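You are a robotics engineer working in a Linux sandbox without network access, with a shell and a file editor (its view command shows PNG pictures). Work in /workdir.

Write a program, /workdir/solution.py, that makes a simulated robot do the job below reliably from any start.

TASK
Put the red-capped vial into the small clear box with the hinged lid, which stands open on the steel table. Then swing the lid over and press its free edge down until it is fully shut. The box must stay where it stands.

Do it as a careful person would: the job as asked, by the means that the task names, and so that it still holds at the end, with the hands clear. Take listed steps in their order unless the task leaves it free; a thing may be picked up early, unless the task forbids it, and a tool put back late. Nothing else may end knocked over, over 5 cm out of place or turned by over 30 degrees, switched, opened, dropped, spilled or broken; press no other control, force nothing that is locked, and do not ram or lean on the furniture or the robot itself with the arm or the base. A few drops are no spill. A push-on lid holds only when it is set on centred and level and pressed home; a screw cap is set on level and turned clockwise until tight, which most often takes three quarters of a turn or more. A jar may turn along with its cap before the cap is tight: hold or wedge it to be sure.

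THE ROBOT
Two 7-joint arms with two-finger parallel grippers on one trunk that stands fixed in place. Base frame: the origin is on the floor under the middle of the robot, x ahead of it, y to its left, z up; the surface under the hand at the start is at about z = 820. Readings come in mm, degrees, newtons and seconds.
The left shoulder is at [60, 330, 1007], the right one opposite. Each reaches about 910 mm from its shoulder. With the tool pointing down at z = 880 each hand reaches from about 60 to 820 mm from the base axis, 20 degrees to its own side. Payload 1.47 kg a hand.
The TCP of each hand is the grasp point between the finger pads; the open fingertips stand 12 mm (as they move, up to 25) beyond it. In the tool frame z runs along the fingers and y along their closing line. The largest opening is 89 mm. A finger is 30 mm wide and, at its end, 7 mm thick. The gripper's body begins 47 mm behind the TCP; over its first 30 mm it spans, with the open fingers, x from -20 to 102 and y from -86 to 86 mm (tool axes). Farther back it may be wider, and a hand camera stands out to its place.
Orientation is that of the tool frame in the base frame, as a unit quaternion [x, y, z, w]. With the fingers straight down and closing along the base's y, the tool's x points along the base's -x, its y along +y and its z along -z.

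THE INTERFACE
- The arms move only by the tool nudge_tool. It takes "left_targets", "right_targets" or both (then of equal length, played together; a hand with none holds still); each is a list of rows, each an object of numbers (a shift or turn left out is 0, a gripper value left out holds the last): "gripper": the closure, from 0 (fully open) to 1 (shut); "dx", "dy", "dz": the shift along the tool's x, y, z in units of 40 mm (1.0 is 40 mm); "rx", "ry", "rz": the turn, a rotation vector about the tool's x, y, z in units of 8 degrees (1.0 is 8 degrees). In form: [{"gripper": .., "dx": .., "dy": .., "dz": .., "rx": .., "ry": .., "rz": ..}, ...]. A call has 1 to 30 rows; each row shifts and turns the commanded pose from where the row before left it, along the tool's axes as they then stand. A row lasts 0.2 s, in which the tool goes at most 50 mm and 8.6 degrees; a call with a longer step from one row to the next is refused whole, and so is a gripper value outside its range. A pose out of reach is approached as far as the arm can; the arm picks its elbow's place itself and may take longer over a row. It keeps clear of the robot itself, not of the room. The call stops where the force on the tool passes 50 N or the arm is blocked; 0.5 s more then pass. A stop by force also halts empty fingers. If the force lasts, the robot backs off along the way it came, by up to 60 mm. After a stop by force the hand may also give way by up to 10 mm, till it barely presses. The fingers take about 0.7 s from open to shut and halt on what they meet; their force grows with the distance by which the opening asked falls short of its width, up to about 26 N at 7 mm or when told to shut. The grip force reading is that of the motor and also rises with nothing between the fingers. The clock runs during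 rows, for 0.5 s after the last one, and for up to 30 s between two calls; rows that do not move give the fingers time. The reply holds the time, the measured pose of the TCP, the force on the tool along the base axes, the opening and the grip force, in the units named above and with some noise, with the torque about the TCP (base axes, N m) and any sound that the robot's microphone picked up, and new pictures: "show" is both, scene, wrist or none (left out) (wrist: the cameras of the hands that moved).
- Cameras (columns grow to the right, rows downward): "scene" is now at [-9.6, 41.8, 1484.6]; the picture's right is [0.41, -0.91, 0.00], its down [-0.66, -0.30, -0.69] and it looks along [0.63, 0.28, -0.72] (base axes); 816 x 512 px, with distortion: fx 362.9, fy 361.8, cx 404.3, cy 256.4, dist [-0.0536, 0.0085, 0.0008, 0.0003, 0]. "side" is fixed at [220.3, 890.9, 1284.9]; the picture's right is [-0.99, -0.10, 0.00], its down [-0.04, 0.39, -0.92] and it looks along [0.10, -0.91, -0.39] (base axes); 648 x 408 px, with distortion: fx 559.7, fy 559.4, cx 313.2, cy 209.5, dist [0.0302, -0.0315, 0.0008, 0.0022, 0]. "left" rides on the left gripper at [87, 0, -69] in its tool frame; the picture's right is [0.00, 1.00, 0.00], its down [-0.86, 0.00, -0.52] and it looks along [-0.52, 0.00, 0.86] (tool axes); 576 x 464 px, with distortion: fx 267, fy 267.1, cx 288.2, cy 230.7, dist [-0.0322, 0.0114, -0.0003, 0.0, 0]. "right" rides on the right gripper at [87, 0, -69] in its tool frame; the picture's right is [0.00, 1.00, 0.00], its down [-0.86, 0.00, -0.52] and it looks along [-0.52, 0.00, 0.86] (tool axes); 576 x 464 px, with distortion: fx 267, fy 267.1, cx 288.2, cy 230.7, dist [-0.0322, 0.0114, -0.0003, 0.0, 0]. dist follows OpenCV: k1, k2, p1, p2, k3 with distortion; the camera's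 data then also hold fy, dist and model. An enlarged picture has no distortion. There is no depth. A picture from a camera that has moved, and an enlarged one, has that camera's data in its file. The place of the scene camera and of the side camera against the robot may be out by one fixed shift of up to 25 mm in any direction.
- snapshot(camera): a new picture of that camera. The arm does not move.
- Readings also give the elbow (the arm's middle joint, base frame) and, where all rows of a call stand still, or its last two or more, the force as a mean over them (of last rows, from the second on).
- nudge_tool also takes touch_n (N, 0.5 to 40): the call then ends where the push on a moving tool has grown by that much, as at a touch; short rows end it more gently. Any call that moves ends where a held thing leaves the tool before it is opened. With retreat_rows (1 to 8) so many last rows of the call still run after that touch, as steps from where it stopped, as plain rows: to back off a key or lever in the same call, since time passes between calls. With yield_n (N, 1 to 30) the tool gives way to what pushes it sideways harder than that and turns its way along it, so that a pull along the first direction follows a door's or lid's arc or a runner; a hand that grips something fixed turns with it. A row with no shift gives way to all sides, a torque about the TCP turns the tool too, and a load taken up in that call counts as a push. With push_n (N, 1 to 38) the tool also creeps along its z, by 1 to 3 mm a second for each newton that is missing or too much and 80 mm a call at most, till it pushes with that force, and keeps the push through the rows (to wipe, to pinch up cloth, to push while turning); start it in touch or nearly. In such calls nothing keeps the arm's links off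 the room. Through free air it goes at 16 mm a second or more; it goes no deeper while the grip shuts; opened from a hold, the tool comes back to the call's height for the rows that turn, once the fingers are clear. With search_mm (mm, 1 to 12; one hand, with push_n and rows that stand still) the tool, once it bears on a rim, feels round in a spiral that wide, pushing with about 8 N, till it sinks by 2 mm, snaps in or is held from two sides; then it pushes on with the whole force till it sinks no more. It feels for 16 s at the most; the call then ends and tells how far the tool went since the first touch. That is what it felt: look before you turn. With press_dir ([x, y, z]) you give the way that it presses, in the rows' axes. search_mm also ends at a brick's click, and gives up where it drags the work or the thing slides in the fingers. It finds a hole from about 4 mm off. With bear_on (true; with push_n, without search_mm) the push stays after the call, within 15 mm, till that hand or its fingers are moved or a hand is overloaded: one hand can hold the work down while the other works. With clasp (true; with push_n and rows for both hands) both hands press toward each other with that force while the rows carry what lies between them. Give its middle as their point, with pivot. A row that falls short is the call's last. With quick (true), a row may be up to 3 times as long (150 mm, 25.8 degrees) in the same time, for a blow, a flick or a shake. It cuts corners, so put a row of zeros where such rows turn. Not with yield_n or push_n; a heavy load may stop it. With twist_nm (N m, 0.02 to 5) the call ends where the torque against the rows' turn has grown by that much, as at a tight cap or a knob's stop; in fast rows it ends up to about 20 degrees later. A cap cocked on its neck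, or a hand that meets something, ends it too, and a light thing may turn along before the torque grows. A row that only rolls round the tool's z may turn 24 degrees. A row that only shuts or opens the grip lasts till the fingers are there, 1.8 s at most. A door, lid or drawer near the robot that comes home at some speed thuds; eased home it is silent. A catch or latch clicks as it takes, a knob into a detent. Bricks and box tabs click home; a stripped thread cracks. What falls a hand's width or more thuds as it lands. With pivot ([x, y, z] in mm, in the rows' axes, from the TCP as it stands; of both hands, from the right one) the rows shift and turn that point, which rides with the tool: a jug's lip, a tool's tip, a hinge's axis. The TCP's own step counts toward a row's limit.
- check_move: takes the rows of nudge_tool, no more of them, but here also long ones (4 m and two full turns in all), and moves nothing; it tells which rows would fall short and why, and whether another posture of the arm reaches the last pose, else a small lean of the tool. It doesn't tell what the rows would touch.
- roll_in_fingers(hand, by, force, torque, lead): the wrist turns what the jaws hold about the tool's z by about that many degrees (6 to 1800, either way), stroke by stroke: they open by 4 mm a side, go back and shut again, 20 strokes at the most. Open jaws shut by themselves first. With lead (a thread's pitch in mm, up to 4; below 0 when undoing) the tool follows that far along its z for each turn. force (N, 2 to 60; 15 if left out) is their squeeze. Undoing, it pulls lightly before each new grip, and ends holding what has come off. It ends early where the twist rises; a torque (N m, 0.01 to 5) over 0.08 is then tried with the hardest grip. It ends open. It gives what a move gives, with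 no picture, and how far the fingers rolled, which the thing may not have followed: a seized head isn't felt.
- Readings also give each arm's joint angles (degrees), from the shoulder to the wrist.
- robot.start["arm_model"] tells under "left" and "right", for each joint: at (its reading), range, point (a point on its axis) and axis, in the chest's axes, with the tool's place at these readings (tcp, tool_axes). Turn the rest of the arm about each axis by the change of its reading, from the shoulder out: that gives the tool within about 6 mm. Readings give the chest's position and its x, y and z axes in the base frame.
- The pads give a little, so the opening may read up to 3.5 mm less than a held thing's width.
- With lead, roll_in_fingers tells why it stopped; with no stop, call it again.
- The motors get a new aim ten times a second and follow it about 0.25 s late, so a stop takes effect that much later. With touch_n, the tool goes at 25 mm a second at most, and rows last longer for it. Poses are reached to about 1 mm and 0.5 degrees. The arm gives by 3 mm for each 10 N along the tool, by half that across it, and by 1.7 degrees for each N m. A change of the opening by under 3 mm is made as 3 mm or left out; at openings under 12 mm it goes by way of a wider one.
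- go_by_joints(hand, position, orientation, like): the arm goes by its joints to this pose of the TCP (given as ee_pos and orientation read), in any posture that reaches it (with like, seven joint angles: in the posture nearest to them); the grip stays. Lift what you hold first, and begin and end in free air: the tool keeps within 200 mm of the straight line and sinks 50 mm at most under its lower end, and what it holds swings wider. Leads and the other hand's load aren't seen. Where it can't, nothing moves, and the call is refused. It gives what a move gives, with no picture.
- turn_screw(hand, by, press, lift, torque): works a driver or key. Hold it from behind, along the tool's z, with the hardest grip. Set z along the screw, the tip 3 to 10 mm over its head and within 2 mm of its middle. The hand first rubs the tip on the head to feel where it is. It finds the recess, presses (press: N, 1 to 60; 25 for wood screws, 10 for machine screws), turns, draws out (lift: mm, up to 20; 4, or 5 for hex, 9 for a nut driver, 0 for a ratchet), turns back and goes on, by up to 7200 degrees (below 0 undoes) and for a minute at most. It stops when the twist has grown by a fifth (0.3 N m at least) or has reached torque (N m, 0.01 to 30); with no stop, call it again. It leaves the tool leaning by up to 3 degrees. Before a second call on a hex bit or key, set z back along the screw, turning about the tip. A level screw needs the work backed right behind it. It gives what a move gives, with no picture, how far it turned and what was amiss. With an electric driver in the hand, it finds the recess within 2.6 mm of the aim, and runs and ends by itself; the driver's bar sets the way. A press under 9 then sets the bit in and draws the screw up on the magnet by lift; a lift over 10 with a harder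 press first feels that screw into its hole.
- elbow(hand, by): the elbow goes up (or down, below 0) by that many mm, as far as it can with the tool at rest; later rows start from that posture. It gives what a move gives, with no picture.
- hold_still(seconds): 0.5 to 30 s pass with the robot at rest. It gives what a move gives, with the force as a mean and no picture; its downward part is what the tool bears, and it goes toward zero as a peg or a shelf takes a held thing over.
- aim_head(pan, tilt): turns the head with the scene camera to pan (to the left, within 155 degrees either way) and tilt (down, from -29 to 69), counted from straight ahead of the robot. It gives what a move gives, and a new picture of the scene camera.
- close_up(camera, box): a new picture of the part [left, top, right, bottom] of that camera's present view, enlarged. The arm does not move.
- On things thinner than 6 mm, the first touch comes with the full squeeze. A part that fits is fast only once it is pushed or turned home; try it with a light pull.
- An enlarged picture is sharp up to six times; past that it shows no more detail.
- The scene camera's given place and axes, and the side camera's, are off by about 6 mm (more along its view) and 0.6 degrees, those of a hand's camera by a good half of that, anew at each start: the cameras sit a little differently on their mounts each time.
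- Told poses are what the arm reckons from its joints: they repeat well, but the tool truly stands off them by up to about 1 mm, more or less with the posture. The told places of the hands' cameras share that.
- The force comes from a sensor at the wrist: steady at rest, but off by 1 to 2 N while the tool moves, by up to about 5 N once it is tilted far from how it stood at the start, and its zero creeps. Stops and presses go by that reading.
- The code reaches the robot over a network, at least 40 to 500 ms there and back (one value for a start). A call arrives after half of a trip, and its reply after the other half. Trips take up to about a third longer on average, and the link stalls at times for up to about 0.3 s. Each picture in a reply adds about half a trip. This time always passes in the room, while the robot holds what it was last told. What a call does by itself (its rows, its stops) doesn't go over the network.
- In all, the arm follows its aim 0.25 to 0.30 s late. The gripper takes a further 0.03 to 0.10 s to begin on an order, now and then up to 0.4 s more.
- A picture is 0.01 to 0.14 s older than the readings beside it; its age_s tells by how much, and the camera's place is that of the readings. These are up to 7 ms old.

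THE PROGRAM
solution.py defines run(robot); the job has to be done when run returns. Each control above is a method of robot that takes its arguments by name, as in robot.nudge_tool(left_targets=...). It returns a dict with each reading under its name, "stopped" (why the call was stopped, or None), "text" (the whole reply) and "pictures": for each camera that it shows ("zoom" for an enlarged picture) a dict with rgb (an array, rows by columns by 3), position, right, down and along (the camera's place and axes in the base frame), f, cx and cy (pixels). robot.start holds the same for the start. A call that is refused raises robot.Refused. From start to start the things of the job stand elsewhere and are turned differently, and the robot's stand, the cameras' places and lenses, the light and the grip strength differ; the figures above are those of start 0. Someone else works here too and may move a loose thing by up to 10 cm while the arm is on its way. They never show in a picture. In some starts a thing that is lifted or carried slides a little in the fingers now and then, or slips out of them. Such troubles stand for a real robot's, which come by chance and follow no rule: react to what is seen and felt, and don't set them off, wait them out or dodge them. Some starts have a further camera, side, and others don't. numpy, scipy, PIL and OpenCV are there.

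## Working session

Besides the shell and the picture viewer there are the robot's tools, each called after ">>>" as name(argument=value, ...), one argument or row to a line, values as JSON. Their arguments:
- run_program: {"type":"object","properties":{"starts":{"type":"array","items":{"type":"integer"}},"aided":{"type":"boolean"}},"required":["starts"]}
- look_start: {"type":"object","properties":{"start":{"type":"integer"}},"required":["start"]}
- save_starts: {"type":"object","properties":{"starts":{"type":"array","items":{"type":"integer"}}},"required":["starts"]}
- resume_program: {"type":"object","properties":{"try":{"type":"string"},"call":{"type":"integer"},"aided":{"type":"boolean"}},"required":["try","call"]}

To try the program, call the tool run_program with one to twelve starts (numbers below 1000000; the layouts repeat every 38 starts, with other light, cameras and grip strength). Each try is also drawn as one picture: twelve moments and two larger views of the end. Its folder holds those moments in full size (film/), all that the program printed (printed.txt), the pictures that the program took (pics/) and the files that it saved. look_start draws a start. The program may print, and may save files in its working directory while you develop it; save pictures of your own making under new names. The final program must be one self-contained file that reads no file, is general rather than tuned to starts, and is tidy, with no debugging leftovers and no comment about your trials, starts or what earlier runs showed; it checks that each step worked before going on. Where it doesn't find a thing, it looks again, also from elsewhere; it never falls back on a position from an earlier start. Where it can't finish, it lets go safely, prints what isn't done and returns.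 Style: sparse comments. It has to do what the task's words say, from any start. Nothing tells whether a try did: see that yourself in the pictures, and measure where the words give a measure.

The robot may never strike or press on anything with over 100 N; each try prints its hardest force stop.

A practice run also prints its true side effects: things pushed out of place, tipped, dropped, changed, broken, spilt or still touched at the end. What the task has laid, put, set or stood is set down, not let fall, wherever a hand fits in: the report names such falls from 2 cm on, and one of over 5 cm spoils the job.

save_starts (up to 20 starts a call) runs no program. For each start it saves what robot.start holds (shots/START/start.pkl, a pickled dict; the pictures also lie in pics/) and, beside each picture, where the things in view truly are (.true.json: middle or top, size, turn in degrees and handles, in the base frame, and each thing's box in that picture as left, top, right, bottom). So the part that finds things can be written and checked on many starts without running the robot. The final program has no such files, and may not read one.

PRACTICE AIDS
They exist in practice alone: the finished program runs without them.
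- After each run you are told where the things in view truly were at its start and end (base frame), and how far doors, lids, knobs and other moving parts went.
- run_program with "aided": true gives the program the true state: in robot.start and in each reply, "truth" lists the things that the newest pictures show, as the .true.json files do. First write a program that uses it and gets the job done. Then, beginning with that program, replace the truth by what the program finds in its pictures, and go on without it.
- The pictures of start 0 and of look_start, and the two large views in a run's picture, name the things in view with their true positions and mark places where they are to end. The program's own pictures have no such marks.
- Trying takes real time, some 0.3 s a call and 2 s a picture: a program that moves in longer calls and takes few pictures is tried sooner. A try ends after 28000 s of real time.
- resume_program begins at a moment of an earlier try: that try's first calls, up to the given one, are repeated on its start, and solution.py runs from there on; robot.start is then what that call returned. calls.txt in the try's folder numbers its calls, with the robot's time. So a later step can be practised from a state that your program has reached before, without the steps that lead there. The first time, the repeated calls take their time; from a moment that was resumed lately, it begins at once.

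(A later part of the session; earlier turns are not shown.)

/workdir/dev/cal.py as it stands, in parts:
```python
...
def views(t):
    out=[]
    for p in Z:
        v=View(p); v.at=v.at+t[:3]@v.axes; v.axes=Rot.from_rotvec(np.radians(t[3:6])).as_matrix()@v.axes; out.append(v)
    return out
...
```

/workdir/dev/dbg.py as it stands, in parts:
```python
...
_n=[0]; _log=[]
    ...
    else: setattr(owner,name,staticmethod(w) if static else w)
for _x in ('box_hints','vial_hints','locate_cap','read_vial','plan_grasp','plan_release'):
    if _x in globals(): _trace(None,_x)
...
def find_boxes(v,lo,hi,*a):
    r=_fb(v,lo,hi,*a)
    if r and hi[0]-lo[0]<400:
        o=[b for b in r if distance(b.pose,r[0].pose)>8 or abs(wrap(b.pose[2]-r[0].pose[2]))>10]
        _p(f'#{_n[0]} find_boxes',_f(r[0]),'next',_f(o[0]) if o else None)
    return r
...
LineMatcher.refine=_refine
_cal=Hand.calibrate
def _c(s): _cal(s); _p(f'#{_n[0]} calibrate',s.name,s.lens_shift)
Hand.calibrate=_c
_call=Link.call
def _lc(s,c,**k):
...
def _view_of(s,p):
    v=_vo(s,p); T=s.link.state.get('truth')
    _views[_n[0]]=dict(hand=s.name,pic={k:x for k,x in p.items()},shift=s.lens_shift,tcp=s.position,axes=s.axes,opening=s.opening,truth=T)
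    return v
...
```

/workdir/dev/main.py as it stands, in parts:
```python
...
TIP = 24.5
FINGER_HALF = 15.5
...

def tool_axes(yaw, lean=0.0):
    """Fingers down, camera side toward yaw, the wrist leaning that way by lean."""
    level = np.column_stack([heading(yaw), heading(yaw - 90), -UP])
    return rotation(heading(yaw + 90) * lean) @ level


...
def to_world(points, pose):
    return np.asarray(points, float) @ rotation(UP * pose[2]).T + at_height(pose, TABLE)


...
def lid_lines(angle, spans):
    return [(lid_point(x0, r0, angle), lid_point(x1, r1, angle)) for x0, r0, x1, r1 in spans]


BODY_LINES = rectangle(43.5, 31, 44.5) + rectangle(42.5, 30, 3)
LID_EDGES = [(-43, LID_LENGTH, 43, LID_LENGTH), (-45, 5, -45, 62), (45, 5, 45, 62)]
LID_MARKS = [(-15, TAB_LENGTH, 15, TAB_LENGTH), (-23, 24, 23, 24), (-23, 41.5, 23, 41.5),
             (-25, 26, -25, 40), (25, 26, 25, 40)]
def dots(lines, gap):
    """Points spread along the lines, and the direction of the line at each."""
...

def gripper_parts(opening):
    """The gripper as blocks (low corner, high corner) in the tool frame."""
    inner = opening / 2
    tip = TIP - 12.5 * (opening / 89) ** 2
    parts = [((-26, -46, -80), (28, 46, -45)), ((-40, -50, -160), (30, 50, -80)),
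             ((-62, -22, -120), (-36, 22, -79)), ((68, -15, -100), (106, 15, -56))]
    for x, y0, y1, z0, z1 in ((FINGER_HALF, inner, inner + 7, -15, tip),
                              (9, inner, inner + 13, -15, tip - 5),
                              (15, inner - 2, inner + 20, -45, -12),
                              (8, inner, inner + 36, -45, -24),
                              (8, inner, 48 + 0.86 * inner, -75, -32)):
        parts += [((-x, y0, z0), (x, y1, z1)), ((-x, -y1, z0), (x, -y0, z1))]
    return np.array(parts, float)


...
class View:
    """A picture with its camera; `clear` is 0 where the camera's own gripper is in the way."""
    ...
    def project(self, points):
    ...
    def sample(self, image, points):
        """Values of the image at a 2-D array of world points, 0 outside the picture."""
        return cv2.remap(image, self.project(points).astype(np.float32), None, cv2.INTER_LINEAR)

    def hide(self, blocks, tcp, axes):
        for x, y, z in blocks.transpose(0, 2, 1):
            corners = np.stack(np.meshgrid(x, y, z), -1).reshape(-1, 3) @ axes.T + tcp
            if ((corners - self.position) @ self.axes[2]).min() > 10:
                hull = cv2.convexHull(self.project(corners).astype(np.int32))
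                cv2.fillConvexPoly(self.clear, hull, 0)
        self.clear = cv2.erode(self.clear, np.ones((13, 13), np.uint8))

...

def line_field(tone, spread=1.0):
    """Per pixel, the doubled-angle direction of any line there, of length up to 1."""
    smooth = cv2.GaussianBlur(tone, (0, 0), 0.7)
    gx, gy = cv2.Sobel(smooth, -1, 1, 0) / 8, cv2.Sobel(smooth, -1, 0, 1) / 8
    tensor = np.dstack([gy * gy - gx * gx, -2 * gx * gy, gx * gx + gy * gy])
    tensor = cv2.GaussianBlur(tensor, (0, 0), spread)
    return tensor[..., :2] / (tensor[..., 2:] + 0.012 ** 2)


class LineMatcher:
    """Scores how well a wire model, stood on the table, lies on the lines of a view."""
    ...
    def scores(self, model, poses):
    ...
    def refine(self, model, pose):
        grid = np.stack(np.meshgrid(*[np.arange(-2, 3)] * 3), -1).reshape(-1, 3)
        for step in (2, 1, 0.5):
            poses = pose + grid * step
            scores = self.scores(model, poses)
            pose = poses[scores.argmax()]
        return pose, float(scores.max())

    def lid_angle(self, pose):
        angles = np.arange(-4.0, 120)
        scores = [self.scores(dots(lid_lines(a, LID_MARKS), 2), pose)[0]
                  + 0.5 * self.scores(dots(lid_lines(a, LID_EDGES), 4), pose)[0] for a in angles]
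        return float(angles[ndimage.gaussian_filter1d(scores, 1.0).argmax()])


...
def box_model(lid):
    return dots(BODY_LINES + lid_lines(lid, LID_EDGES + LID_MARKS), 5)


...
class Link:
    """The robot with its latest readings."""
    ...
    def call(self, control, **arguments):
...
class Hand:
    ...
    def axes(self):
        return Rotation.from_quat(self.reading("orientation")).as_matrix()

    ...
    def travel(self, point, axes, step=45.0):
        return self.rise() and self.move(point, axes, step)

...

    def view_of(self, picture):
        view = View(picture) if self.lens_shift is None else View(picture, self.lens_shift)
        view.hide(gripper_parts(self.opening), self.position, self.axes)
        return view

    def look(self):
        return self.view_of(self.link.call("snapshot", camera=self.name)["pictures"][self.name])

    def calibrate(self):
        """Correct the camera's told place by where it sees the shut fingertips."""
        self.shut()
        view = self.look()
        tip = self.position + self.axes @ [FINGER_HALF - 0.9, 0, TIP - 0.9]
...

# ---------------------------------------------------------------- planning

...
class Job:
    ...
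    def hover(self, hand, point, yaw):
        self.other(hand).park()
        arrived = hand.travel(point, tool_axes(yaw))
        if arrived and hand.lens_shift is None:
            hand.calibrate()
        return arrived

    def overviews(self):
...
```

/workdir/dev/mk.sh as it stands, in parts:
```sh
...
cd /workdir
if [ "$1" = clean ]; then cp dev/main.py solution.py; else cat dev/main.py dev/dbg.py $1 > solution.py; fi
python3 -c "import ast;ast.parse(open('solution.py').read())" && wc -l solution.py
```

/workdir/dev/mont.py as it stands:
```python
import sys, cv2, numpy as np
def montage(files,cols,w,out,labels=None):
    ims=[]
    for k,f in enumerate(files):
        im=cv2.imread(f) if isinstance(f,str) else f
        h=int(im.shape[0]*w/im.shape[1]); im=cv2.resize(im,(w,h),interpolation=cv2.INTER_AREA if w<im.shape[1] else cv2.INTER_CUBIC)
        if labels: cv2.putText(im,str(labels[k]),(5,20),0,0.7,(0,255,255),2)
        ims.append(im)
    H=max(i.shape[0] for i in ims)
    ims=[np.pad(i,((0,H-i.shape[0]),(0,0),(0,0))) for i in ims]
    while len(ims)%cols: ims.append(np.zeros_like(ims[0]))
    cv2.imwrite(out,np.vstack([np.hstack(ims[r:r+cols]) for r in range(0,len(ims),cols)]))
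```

View /tmp/a.png

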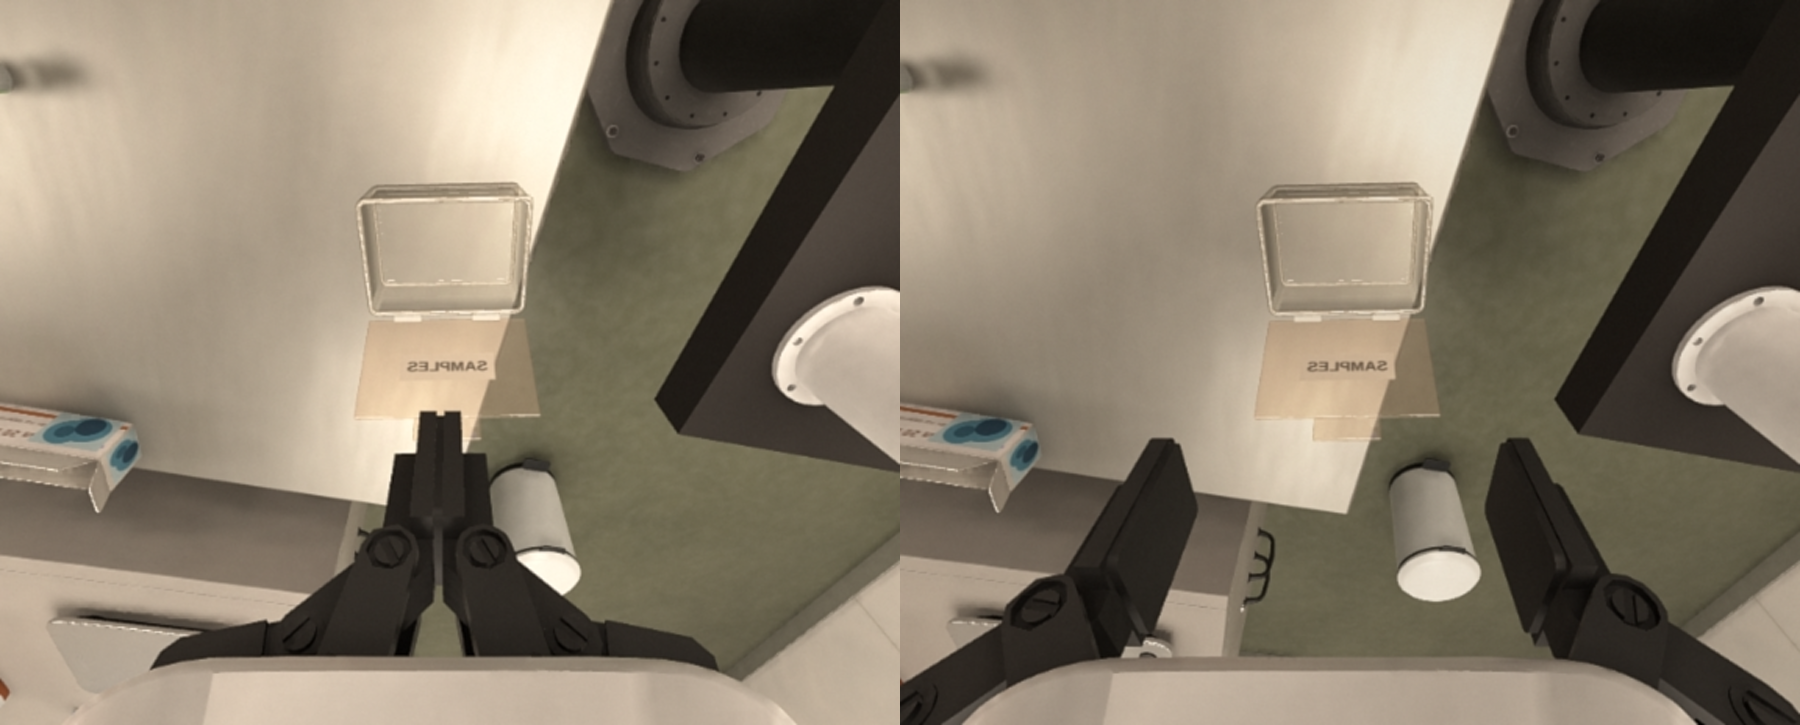

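View /tmp/b.png

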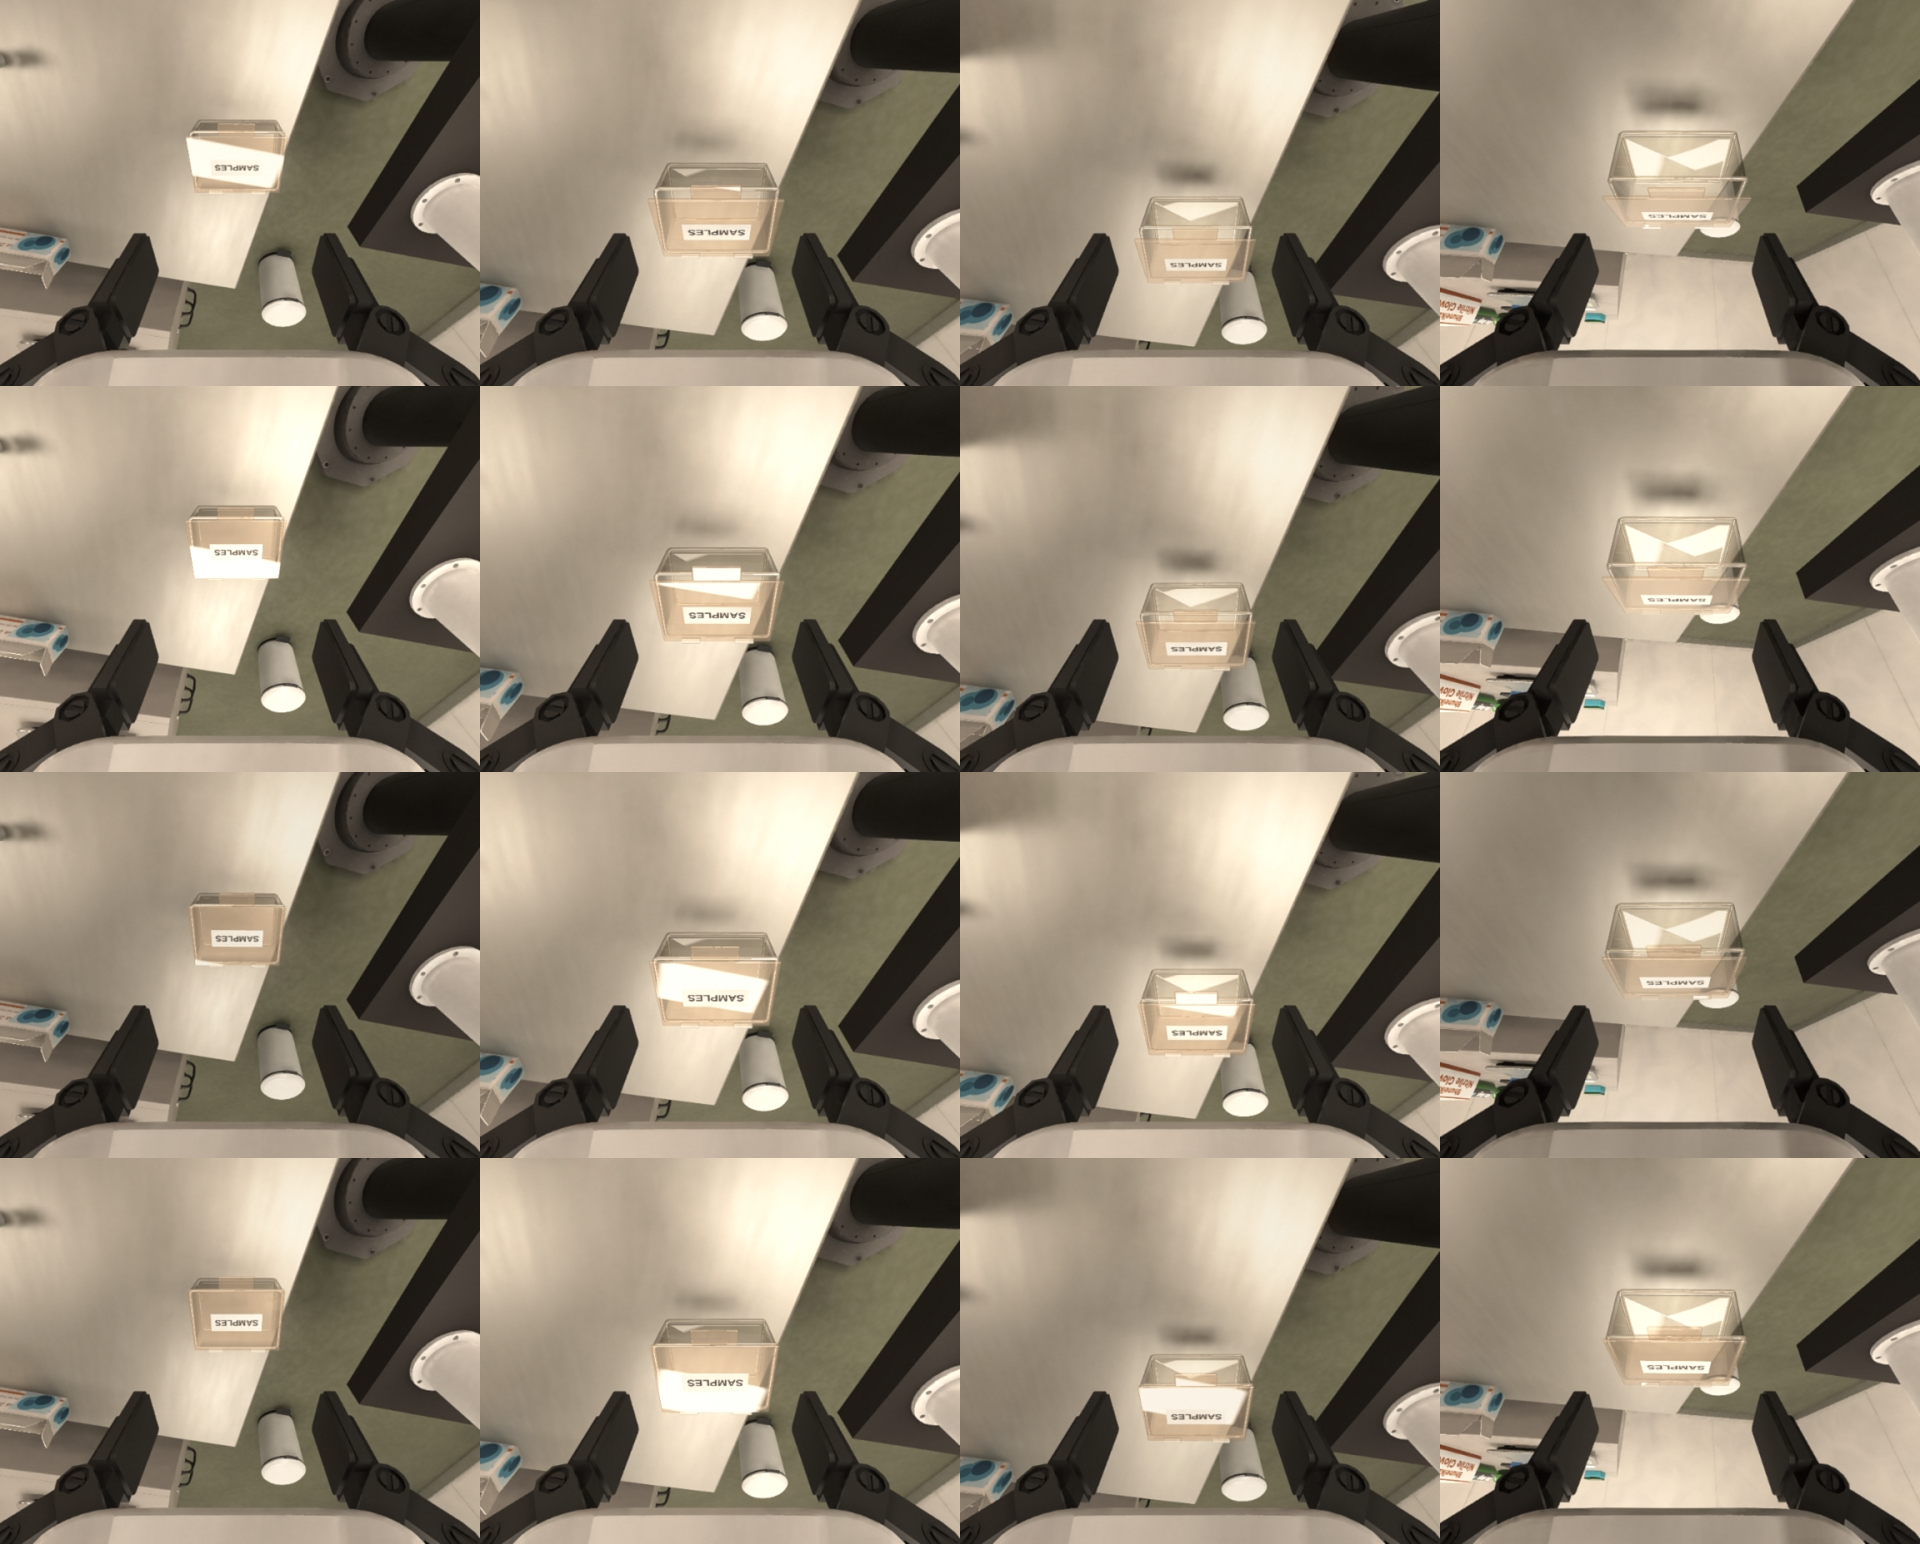

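```bash
cd /workdir; cat > dev/t_cal.py <<'E'
import sys,pickle,json
sys.path.insert(0,'dev')
from main import *
from mont import montage
def outline(H=14.6,inner=44.4,th=6.7,t=11.5,H2=14.6):
    path=np.array([(H,inner+th,t-12),(H,inner+th,t),(H,inner,t),(-H2,inner,t),(-H2,inner,t-20)])
    return path
def fit(view,tcp,axes,path):
    ins,outs=[],[]
    for side in (1,-1):
        p=path*[1,side,1]@axes.T+tcp
        pts,d=dots(list(zip(p[:-1],p[1:])),1.5)
        n=np.cross(d,pts-view.position)*side; n*=0.6/np.linalg.norm(n,axis=1,keepdims=True)
        ins.append(pts+n); outs.append(pts-n)
    ins,outs=np.concatenate(ins),np.concatenate(outs)
    best=np.zeros(3)
    for step,n in ((1,10),(0.25,4)):
        g=best+np.stack(np.meshgrid(*[np.arange(-n,n+1)]*3),-1).reshape(-1,3)*step*[1,1,1.8]
        mv=(g@view.axes)[:,None]
        c=(view.sample(view.tone,outs-mv)-view.sample(view.tone,ins-mv))
        c=np.clip(c,-.5,.5).mean(1)
        best=g[c.argmax()]
    return best,c.max()
if __name__=='__main__':
    R=[];ims=[]
    for n in range(38):
        s=pickle.load(open(f'shots/{n}/start.pkl','rb'))
        for h in ('left','right'):
            v=View(s['pictures'][h]); tcp=np.array(s[h+'_ee_pos']); ax=Rotation.from_quat(s[h+'_orientation']).as_matrix()
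            b,c=fit(v,tcp,ax,outline()); R.append([*b,c])
            if n<3:
                v2=View(s['pictures'][h],b); im=cv2.resize(np.clip(v.rgb.astype(float)*1.8,0,255).astype(np.uint8),None,fx=5,fy=5,interpolation=cv2.INTER_CUBIC)
                for side in (1,-1):
                    P=(v2.project(outline()*[1,side,1]@ax.T+tcp)+.5)*5-.5
                    cv2.polylines(im,[np.round(P).astype(np.int32)],False,(255,0,0),1)
                ims.append(np.hstack([im[1280:1900,600:1100],im[1280:1900,1800:2300]]))
    R=np.array(R); print(np.round(R[:12],2)); print(R.mean(0),R.std(0),R[:,3].min())
    montage(ims,2,900,'/tmp/a.png')
E
time python3 dev/t_cal.py
```

```text
[[ 0.75 -2.75 -0.9   0.47]
 [-1.    0.5  -4.05  0.47]
 [-2.5  -0.25  7.2   0.47]
 [ 0.5  -1.25 -0.9   0.45]
 [ 3.   -1.25 -5.85  0.44]
 [ 0.75  2.    3.6   0.47]
 [-1.25  1.25  4.95  0.49]
 [-1.75  3.    7.2   0.44]
 [ 4.25 -4.    5.4   0.48]
 [-1.   -0.75  2.7   0.44]
 [-1.   -2.25 -0.45  0.49]
 [ 2.   -3.25  2.7   0.47]]
[-0.17434211 -0.05921053  1.67565789  0.46033933] [2.26929582 2.18806136 3.80061018 0.02710191] 0.3526385724544525
real	0m7.226s
user	0m6.389s
sys	0m1.248s
```

View /tmp/a.png

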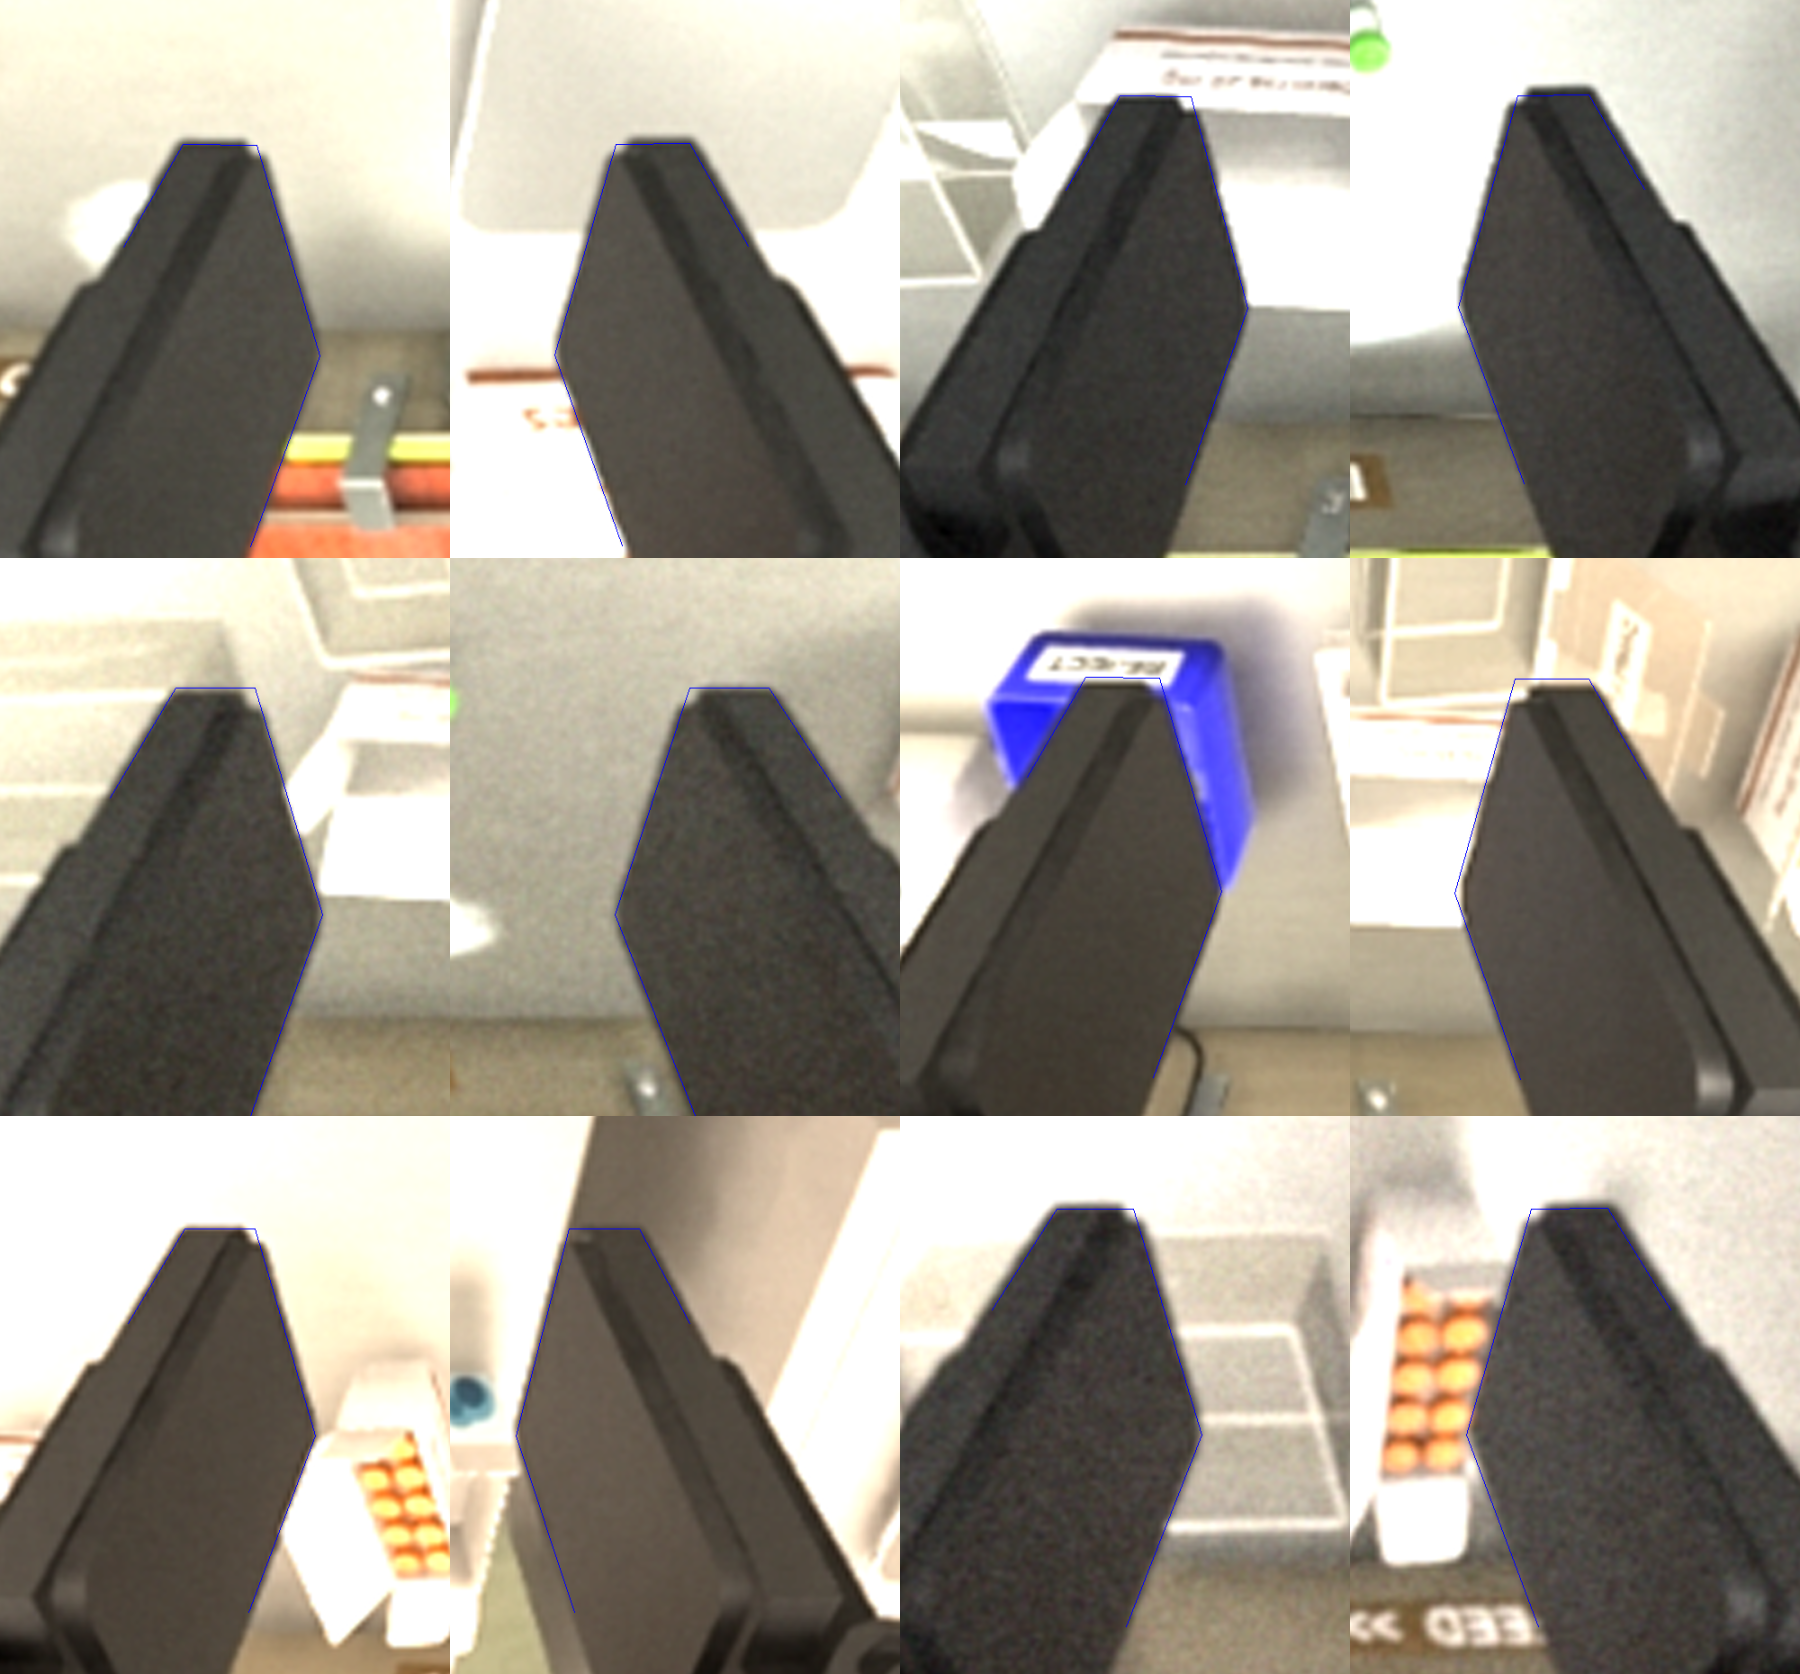

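```bash
cd /workdir; python3 - <<'E'
s=open('dev/main.py').read()
a=s.index("    def view_of(self, picture):"); b=s.index("# ---------------------------------------------------------------- planning")
s=s[:a]+'''    def view_of(self, picture):
        if self.lens_shift is None:
            self.lens_shift = lens_error(View(picture), self.position, self.axes, self.opening)
        view = View(picture) if self.lens_shift is None else View(picture, self.lens_shift)
        view.hide(gripper_parts(self.opening), self.position, self.axes)
        return view

    def look(self):
        return self.view_of(self.link.call("snapshot", camera=self.name)["pictures"][self.name])


'''+s[b:]
s=s.replace('''def line_field(tone''','''def lens_error(view, tcp, axes, opening):
    """Shift of a hand camera, in its own axes, that lays the open fingers' outline on its picture."""
    x, y, z = FINGER_HALF - 0.9, opening / 2 + 0.7, tip_length(opening) - 0.5
    outline = np.array([(x, y + 6.7, z - 12), (x, y + 6.7, z), (x, y, z), (-x, y, z), (-x, y, z - 20)])
    inside, outside = [], []
    for side in (1, -1):
        corners = outline * [1, side, 1] @ axes.T + tcp
        points, directions = dots(list(zip(corners, corners[1:])), 1.5)
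        inward = side * np.cross(directions, points - view.position)
        inward *= 0.6 / np.linalg.norm(inward, axis=1, keepdims=True)
        inside.extend(points + inward)
        outside.extend(points - inward)
    shift = np.zeros(3)
    for step, count in ((1, 10), (0.25, 4)):
        shifts = shift + lattice(count) * [step, step, 1.8 * step]
        moved = (shifts @ view.axes)[:, None]
        contrast = np.tanh(view.sample(view.tone, outside - moved) - view.sample(view.tone, inside - moved)).mean(1)
        shift = shifts[contrast.argmax()]
    return shift if opening > 60 and contrast.max() > 0.25 else None


def line_field(tone''')
s=s.replace('''        grid = np.stack(np.meshgrid(*[np.arange(-2, 3)] * 3), -1).reshape(-1, 3)
        for step in (2, 1, 0.5):
            poses = pose + grid * step
''','''        for step in (2, 1, 0.5):
            poses = pose + lattice(2) * step
''')
s=s.replace('''def tool_axes(yaw''','''def lattice(count):
    return np.stack(np.meshgrid(*[np.arange(-count, count + 1)] * 3), -1).reshape(-1, 3)


def tool_axes(yaw''')
s=s.replace('''def gripper_parts(opening):''','''def tip_length(opening):
    return TIP - 12.5 * (opening / 89) ** 2


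def gripper_parts(opening):''')
s=s.replace('''    inner = opening / 2
    tip = TIP - 12.5 * (opening / 89) ** 2
''','''    inner, tip = opening / 2, tip_length(opening)
''')
s=s.replace('''        arrived = hand.travel(point, tool_axes(yaw))
        if arrived and hand.lens_shift is None:
            hand.calibrate()
        return arrived
''','''        return hand.travel(point, tool_axes(yaw))
''')
open('dev/main.py','w').write(s)
d=open('dev/dbg.py').read()
a=d.index("_cal=Hand.calibrate"); b=d.index("_call=Link.call")
d=d[:a]+d[b:]
d=d.replace("('box_hints',","('lens_error','box_hints',")
d=d.replace("_views[_n[0]]=","_views[_n[0] or s.name]=")
open('dev/dbg.py','w').write(d)
E
cat > dev/lib.py <<'E'
import sys,pickle,json,re
sys.path.insert(0,'/workdir/dev')
from main import *
from mont import montage
def truth(rec):
    T={}
    for t in rec['truth'] or []: T.setdefault(t['name'],{}).update(t)
    return T
def mkview(rec,shift=None):
    sh=rec['shift'] if shift is None else shift
    v=View(rec['pic']) if sh is None else View(rec['pic'],sh)
    v.hide(gripper_parts(rec['opening']),rec['tcp'],rec['axes']); return v
def true_box(rec):
    b=truth(rec)['lidded sample box']; c=b.get('centre',b.get('top')); return np.array([c[0],c[1],b['yaw']])
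def draw(v,lines,pose,z=3,col=(255,0,0),im=None):
    if im is None: im=cv2.resize(v.rgb,None,fx=z,fy=z,interpolation=cv2.INTER_CUBIC)
    for a,b in lines:
        P=(v.project(to_world([a,b],pose))+.5)*z-.5
        cv2.line(im,*[tuple(int(round(c)) for c in p) for p in P],col,1)
    return im
E
cat > dev/t_lid.py <<'E'
from lib import *
R=[]
for n in range(38):
    s=pickle.load(open(f'shots/{n}/start.pkl','rb'))
    for h in ('left','right'):
        R.append(lens_error(View(s['pictures'][h]),np.array(s[h+'_ee_pos']),Rotation.from_quat(s[h+'_orientation']).as_matrix(),s[h+'_width']))
print(np.mean(R,0),np.std(R,0))
for st in (1,2,7):
    V=pickle.load(open(f'runs/007_start{st}/views.pkl','rb'))
    ks=sorted(V)[2:]
    sh=[lens_error(View(V[k]['pic']),V[k]['tcp'],V[k]['axes'],V[k]['opening']) for k in ks]
    print('shift',np.round(np.mean(sh,0),2),np.round(np.std(sh,0),2)); sh=np.mean(sh,0)
    v=mkview(V[ks[0]],sh); tb=true_box(V[ks[0]]); b=find_boxes(v,tb[:2]-100,tb[:2]+100,110,1.5)[0]; print(b.pose-tb,b.score)
    for k in ks[1:]:
        v=mkview(V[k],sh); m=LineMatcher(v); tb=true_box(V[k])
        p,sc=m.refine(dots(BODY_LINES,5),b.pose)
        A=np.arange(-6.,30)
        S=np.array([m.scores(dots(lid_lines(a,LID_MARKS+LID_EDGES[1:]),2),p)[0] for a in A])
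        print(k,'true',truth(V[k])['sample box lid']['now'],'est',m.lid_angle(p),A[S.argmax()],round(S.max(),2),'pose',np.round(p-tb,1),round(sc,2))
E
python3 dev/t_lid.py
```

```text
[-0.16776316 -0.19407895 -0.13026316] [2.2726883  2.2564231  3.80986496]
shift [-2.53 -0.88  4.  ] [0.86 0.44 1.93]
[ 1.5  2.  -1. ] 0.7921830945699527
16 true 9.7 est 1.0 1.0 0.76 pose [0.5 2.  1.5] 0.61
18 true 9.7 est 11.0 12.0 0.7 pose [ 1. -1.  1.] 0.74
20 true 9.7 est 12.0 12.0 0.72 pose [ 0.  -2.  -0.5] 0.73
22 true 9.7 est 13.0 13.0 0.71 pose [ 1.  -3.   0.5] 0.7
31 true 6.0 est 3.0 3.0 0.74 pose [ 1.5 -0.5  0. ] 0.72
33 true 6.0 est 3.0 3.0 0.68 pose [ 1.   1.5 -0.5] 0.63
35 true 6.0 est 6.0 7.0 0.76 pose [0.5 0.  1.5] 0.71
37 true 6.0 est 8.0 10.0 0.68 pose [ 1.5 -2.5  0. ] 0.65
46 true 2.1 est 1.0 0.0 0.8 pose [1.  0.  0.5] 0.72
48 true 2.1 est -1.0 -1.0 0.73 pose [ 1.   1.5 -1. ] 0.68
50 true 2.1 est -4.0 -4.0 0.78 pose [-2.   4.  -1.5] 0.55
52 true 2.1 est 2.0 3.0 0.79 pose [0.5 0.5 1. ] 0.73
61 true -0.0 est 2.0 1.0 0.79 pose [ 1.5 -1.  -1. ] 0.7
63 true -0.0 est 2.0 3.0 0.67 pose [ 1.5 -2.5 -0.5] 0.63
65 true -0.0 est -1.0 -1.0 0.8 pose [-0.5  0.5  1.5] 0.7
67 true -0.0 est -2.0 -2.0 0.72 pose [ 1.   2.  -2.5] 0.71
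shift [ 2.82 -1.18 -8.44] [0.27 0.35 0.36]
[0.5 0.5 1. ] 0.7438692882504672
14 true 9.8 est 0.0 1.0 0.58 pose [1.  0.5 3. ] 0.55
16 true 9.8 est 11.0 12.0 0.79 pose [ 1.  -1.5  2. ] 0.71
18 true 9.8 est 9.0 10.0 0.77 pose [-0.5 -0.5  0. ] 0.71
20 true 9.8 est 11.0 11.0 0.6 pose [ 0.5 -2.   0.5] 0.73
29 true 6.8 est -1.0 -1.0 0.64 pose [1.5 1.5 2.5] 0.57
31 true 6.8 est 5.0 5.0 0.92 pose [-0.5  1.   1. ] 0.65
33 true 6.8 est 6.0 5.0 0.74 pose [-1.  -0.5 -1. ] 0.69
35 true 6.8 est 8.0 8.0 0.58 pose [ 1.5 -2.5  0.5] 0.74
44 true 3.0 est 0.0 0.0 0.84 pose [0.5 0.5 0. ] 0.76
46 true 3.0 est -4.0 -3.0 0.66 pose [0.  3.  1.5] 0.62
48 true 3.0 est 1.0 1.0 0.83 pose [-1.   0.5 -0.5] 0.65
50 true 3.0 est 4.0 4.0 0.7 pose [ 1.  -1.5  0.5] 0.7
59 true -0.0 est 1.0 0.0 0.81 pose [ 1.5 -0.5  0.5] 0.8
61 true -0.0 est -4.0 -5.0 0.67 pose [0.5 1.5 1. ] 0.59
63 true -0.0 est -2.0 -2.0 0.71 pose [0.5 0.5 1. ] 0.58
65 true -0.0 est -1.0 0.0 0.75 pose [-0.5  0.5 -0.5] 0.75
shift [-2.81 -1.03  4.39] [0.66 0.55 1.7 ]
[0.5 1.  0.5] 0.8332762351639224
15 true 9.6 est 57.0 6.0 0.57 pose [-1.  -0.5  0. ] 0.75
17 true 9.6 est 11.0 10.0 0.74 pose [ 2.  0. -1.] 0.79
19 true 9.6 est 10.0 10.0 0.77 pose [-0.5 -1.   0.5] 0.72
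21 true 9.6 est 11.0 12.0 0.65 pose [2.  1.  0.5] 0.74
30 true 5.8 est -4.0 -4.0 0.67 pose [-2.5  1.  -2. ] 0.79
32 true 5.8 est 3.0 2.0 0.7 pose [1.5 2.5 0. ] 0.72
34 true 5.8 est 6.0 4.0 0.73 pose [ 3.  -0.5  0.5] 0.68
36 true 5.8 est 5.0 5.0 0.7 pose [ 1.   2.5 -0.5] 0.74
45 true 2.1 est -3.0 -2.0 0.66 pose [-1.5  1.5 -1. ] 0.73
47 true 2.1 est 2.0 3.0 0.7 pose [ 2.  -0.5 -0.5] 0.77
49 true 2.1 est 3.0 3.0 0.69 pose [ 2.5  0.5 -0.5] 0.7
51 true 2.1 est 1.0 2.0 0.77 pose [0.5 3.  0. ] 0.75
60 true -0.0 est -4.0 -4.0 0.7 pose [-1.   0.5  0. ] 0.74
62 true -0.0 est -1.0 -1.0 0.85 pose [ 1.5  1.  -1.5] 0.74
64 true -0.0 est -1.0 -1.0 0.73 pose [2.5 0.5 0. ] 0.7
66 true -0.0 est -1.0 -1.0 0.84 pose [1.  1.5 0.5] 0.77
```

```bash
cd /workdir; cat > dev/t_lid.py <<'E'
from lib import *
for st in (1,2,7):
    V=pickle.load(open(f'runs/007_start{st}/views.pkl','rb'))
    ks=sorted(V)[2:]
    def vw(k): return mkview(V[k],lens_error(View(V[k]['pic']),V[k]['tcp'],V[k]['axes'],V[k]['opening']))
    v=vw(ks[0]); tb=true_box(V[ks[0]]); b=find_boxes(v,tb[:2]-100,tb[:2]+100,110,1.5)[0]; print(b.pose-tb,b.score)
    m=LineMatcher(v); print(' open: ',max(m.scores(dots(lid_lines(a,LID_MARKS),2),b.pose)[0] for a in range(-4,25)), max(m.refine(box_model(a),b.pose)[1] for a in range(0,20,3)))
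    for i,k in enumerate(ks[1:]):
        v=vw(k); m=LineMatcher(v); tb=true_box(V[k])
        if i%4==0:
            r=[(a,find_boxes(v,tb[:2]-100,tb[:2]+100,a,1.5)[0]) for a in (0,30,85,110)]
            print('   find',[(a,round(x.score,2),np.round(x.pose-tb).tolist()) for a,x in r])
        if i%4 not in (1,2): continue
        A=np.arange(-4.,25)
        S=np.array([m.scores(dots(lid_lines(a,LID_MARKS+LID_EDGES[1:]),2),b.pose)[0] for a in A])
        S2=np.array([m.scores(dots(lid_lines(a,LID_MARKS),2),b.pose)[0] for a in A])
        J=[m.refine(box_model(a),b.pose) for a in A]; j=int(np.argmax([x[1] for x in J]))
        print(k,'true',truth(V[k])['sample box lid']['now'],'| fixed',A[S.argmax()],round(S.max(),2),'| marks',A[S2.argmax()],round(S2.max(),2),'| joint',A[j],round(J[j][1],2),np.round(J[j][0]-tb,1))
E
python3 dev/t_lid.py
```

```text
[0.5 0.5 0.5] 0.7878462037519766
 open:  0.37091150748590246 0.6999062909127279
   find [(0, 0.67, [0.0, 2.0, 362.0]), (30, 0.48, [1.0, 1.0, 181.0]), (85, 0.44, [1.0, 1.0, 182.0]), (110, 0.5, [1.0, 2.0, 182.0])]
18 true 9.7 | fixed 10.0 0.75 | marks 10.0 0.91 | joint 10.0 0.74 [ 0.5 -0.5  0.5]
20 true 9.7 | fixed 10.0 0.78 | marks 10.0 0.85 | joint 11.0 0.72 [ 1. -1.  0.]
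   find [(0, 0.76, [0.0, 0.0, 360.0]), (30, 0.58, [1.0, 0.0, 180.0]), (85, 0.5, [2.0, -2.0, 179.0]), (110, 0.53, [1.0, 2.0, 178.0])]
33 true 6.0 | fixed 5.0 0.69 | marks 5.0 0.8 | joint 2.0 0.66 [-1.   2.  -1.5]
35 true 6.0 | fixed 6.0 0.78 | marks 6.0 0.89 | joint 6.0 0.71 [0. 0. 1.]
   find [(0, 0.78, [0.0, -0.0, 0.0]), (30, 0.57, [1.0, -2.0, 179.0]), (85, 0.49, [2.0, -0.0, 180.0]), (110, 0.52, [1.0, 2.0, 180.0])]
48 true 2.1 | fixed 0.0 0.73 | marks 0.0 0.85 | joint -2.0 0.71 [-0.5  1.  -1. ]
50 true 2.1 | fixed 2.0 0.74 | marks 7.0 0.79 | joint -3.0 0.65 [-1.   5.5 -1. ]
   find [(0, 0.76, [0.0, -0.0, 0.0]), (30, 0.55, [1.0, -2.0, 179.0]), (85, 0.47, [2.0, -1.0, 181.0]), (110, 0.51, [2.0, 0.0, 180.0])]
63 true -0.0 | fixed -3.0 0.84 | marks -3.0 0.89 | joint 0.0 0.67 [ 0.5 -2.   0. ]
65 true -0.0 | fixed -1.0 0.79 | marks -1.0 0.83 | joint -2.0 0.72 [-0.5  0.5  0.5]
[0.5 0.  1. ] 0.7442126782495534
 open:  0.4188502869828777 0.7268101708475333
   find [(0, 0.59, [1.0, 0.0, 2.0]), (30, 0.46, [2.0, 0.0, 2.0]), (85, 0.42, [1.0, 0.0, 182.0]), (110, 0.47, [-1.0, 16.0, 170.0])]
16 true 9.8 | fixed 9.0 0.86 | marks 10.0 0.93 | joint 11.0 0.77 [ 0. -2.  0.]
18 true 9.8 | fixed 9.0 0.79 | marks 9.0 0.83 | joint 10.0 0.72 [ 0.  -1.  -0.5]
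   find [(0, 0.64, [0.0, -0.0, -1.0]), (30, 0.43, [1.0, 1.0, 182.0]), (85, 0.4, [2.0, -0.0, 183.0]), (110, 0.47, [0.0, 2.0, 183.0])]
31 true 6.8 | fixed 6.0 0.89 | marks 7.0 0.93 | joint 5.0 0.74 [0. 1. 1.]
33 true 6.8 | fixed 6.0 0.83 | marks 7.0 0.88 | joint 7.0 0.71 [ 0.  -0.5  0. ]
   find [(0, 0.8, [0.0, -0.0, 360.0]), (30, 0.59, [1.0, -0.0, 180.0]), (85, 0.49, [1.0, 0.0, 180.0]), (110, 0.57, [0.0, -0.0, 180.0])]
46 true 3.0 | fixed 2.0 0.61 | marks 9.0 0.56 | joint -4.0 0.66 [-1.   3.5  0.5]
48 true 3.0 | fixed 2.0 0.87 | marks 3.0 0.92 | joint 1.0 0.71 [0.5 1.  1. ]
   find [(0, 0.84, [0.0, -1.0, 0.0]), (30, 0.61, [2.0, -2.0, 180.0]), (85, 0.51, [2.0, -0.0, 180.0]), (110, 0.6, [1.0, -0.0, 180.0])]
61 true -0.0 | fixed -2.0 0.71 | marks -2.0 0.57 | joint -4.0 0.64 [0.5 1.  0.5]
63 true -0.0 | fixed 0.0 0.7 | marks 4.0 0.63 | joint -3.0 0.65 [0.  2.5 1.5]
[0.5 1.  0.5] 0.8311689673989786
 open:  0.46461779306685536 0.7108126208617731
   find [(0, 0.7, [0.0, 2.0, 359.0]), (30, 0.54, [-1.0, 1.0, 180.0]), (85, 0.55, [0.0, 2.0, 180.0]), (110, 0.57, [-0.0, 2.0, 180.0])]
17 true 9.6 | fixed 10.0 0.88 | marks 10.0 0.96 | joint 10.0 0.78 [ 1.  -0.5  0. ]
19 true 9.6 | fixed 10.0 0.83 | marks 9.0 0.91 | joint 10.0 0.76 [ 0.  -0.5  0.5]
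   find [(0, 0.75, [-0.0, 1.0, 359.0]), (30, 0.57, [-2.0, -2.0, 180.0]), (85, 0.55, [0.0, -0.0, 180.0]), (110, 0.59, [0.0, 0.0, 180.0])]
32 true 5.8 | fixed 4.0 0.88 | marks 5.0 0.93 | joint 3.0 0.75 [0.5 2.  0. ]
34 true 5.8 | fixed 6.0 0.89 | marks 6.0 0.95 | joint 6.0 0.74 [0.5 0.  0. ]
   find [(0, 0.71, [0.0, 4.0, 360.0]), (30, 0.54, [-1.0, 3.0, 360.0]), (85, 0.51, [-0.0, 2.0, 180.0]), (110, 0.59, [-1.0, 4.0, 180.0])]
47 true 2.1 | fixed 0.0 0.87 | marks 0.0 0.87 | joint 0.0 0.79 [ 0.5  1.  -1. ]
49 true 2.1 | fixed 1.0 0.9 | marks 1.0 0.95 | joint 1.0 0.76 [0.5 0.5 1.5]
   find [(0, 0.72, [0.0, 0.0, 360.0]), (30, 0.55, [-1.0, 0.0, -0.0]), (85, 0.5, [-1.0, -0.0, 180.0]), (110, 0.58, [-1.0, 0.0, 180.0])]
62 true -0.0 | fixed -1.0 0.88 | marks -1.0 0.89 | joint -1.0 0.79 [ 1.   0.5 -1. ]
64 true -0.0 | fixed -1.0 0.88 | marks -1.0 0.93 | joint -1.0 0.76 [1.  0.5 0.5]
```

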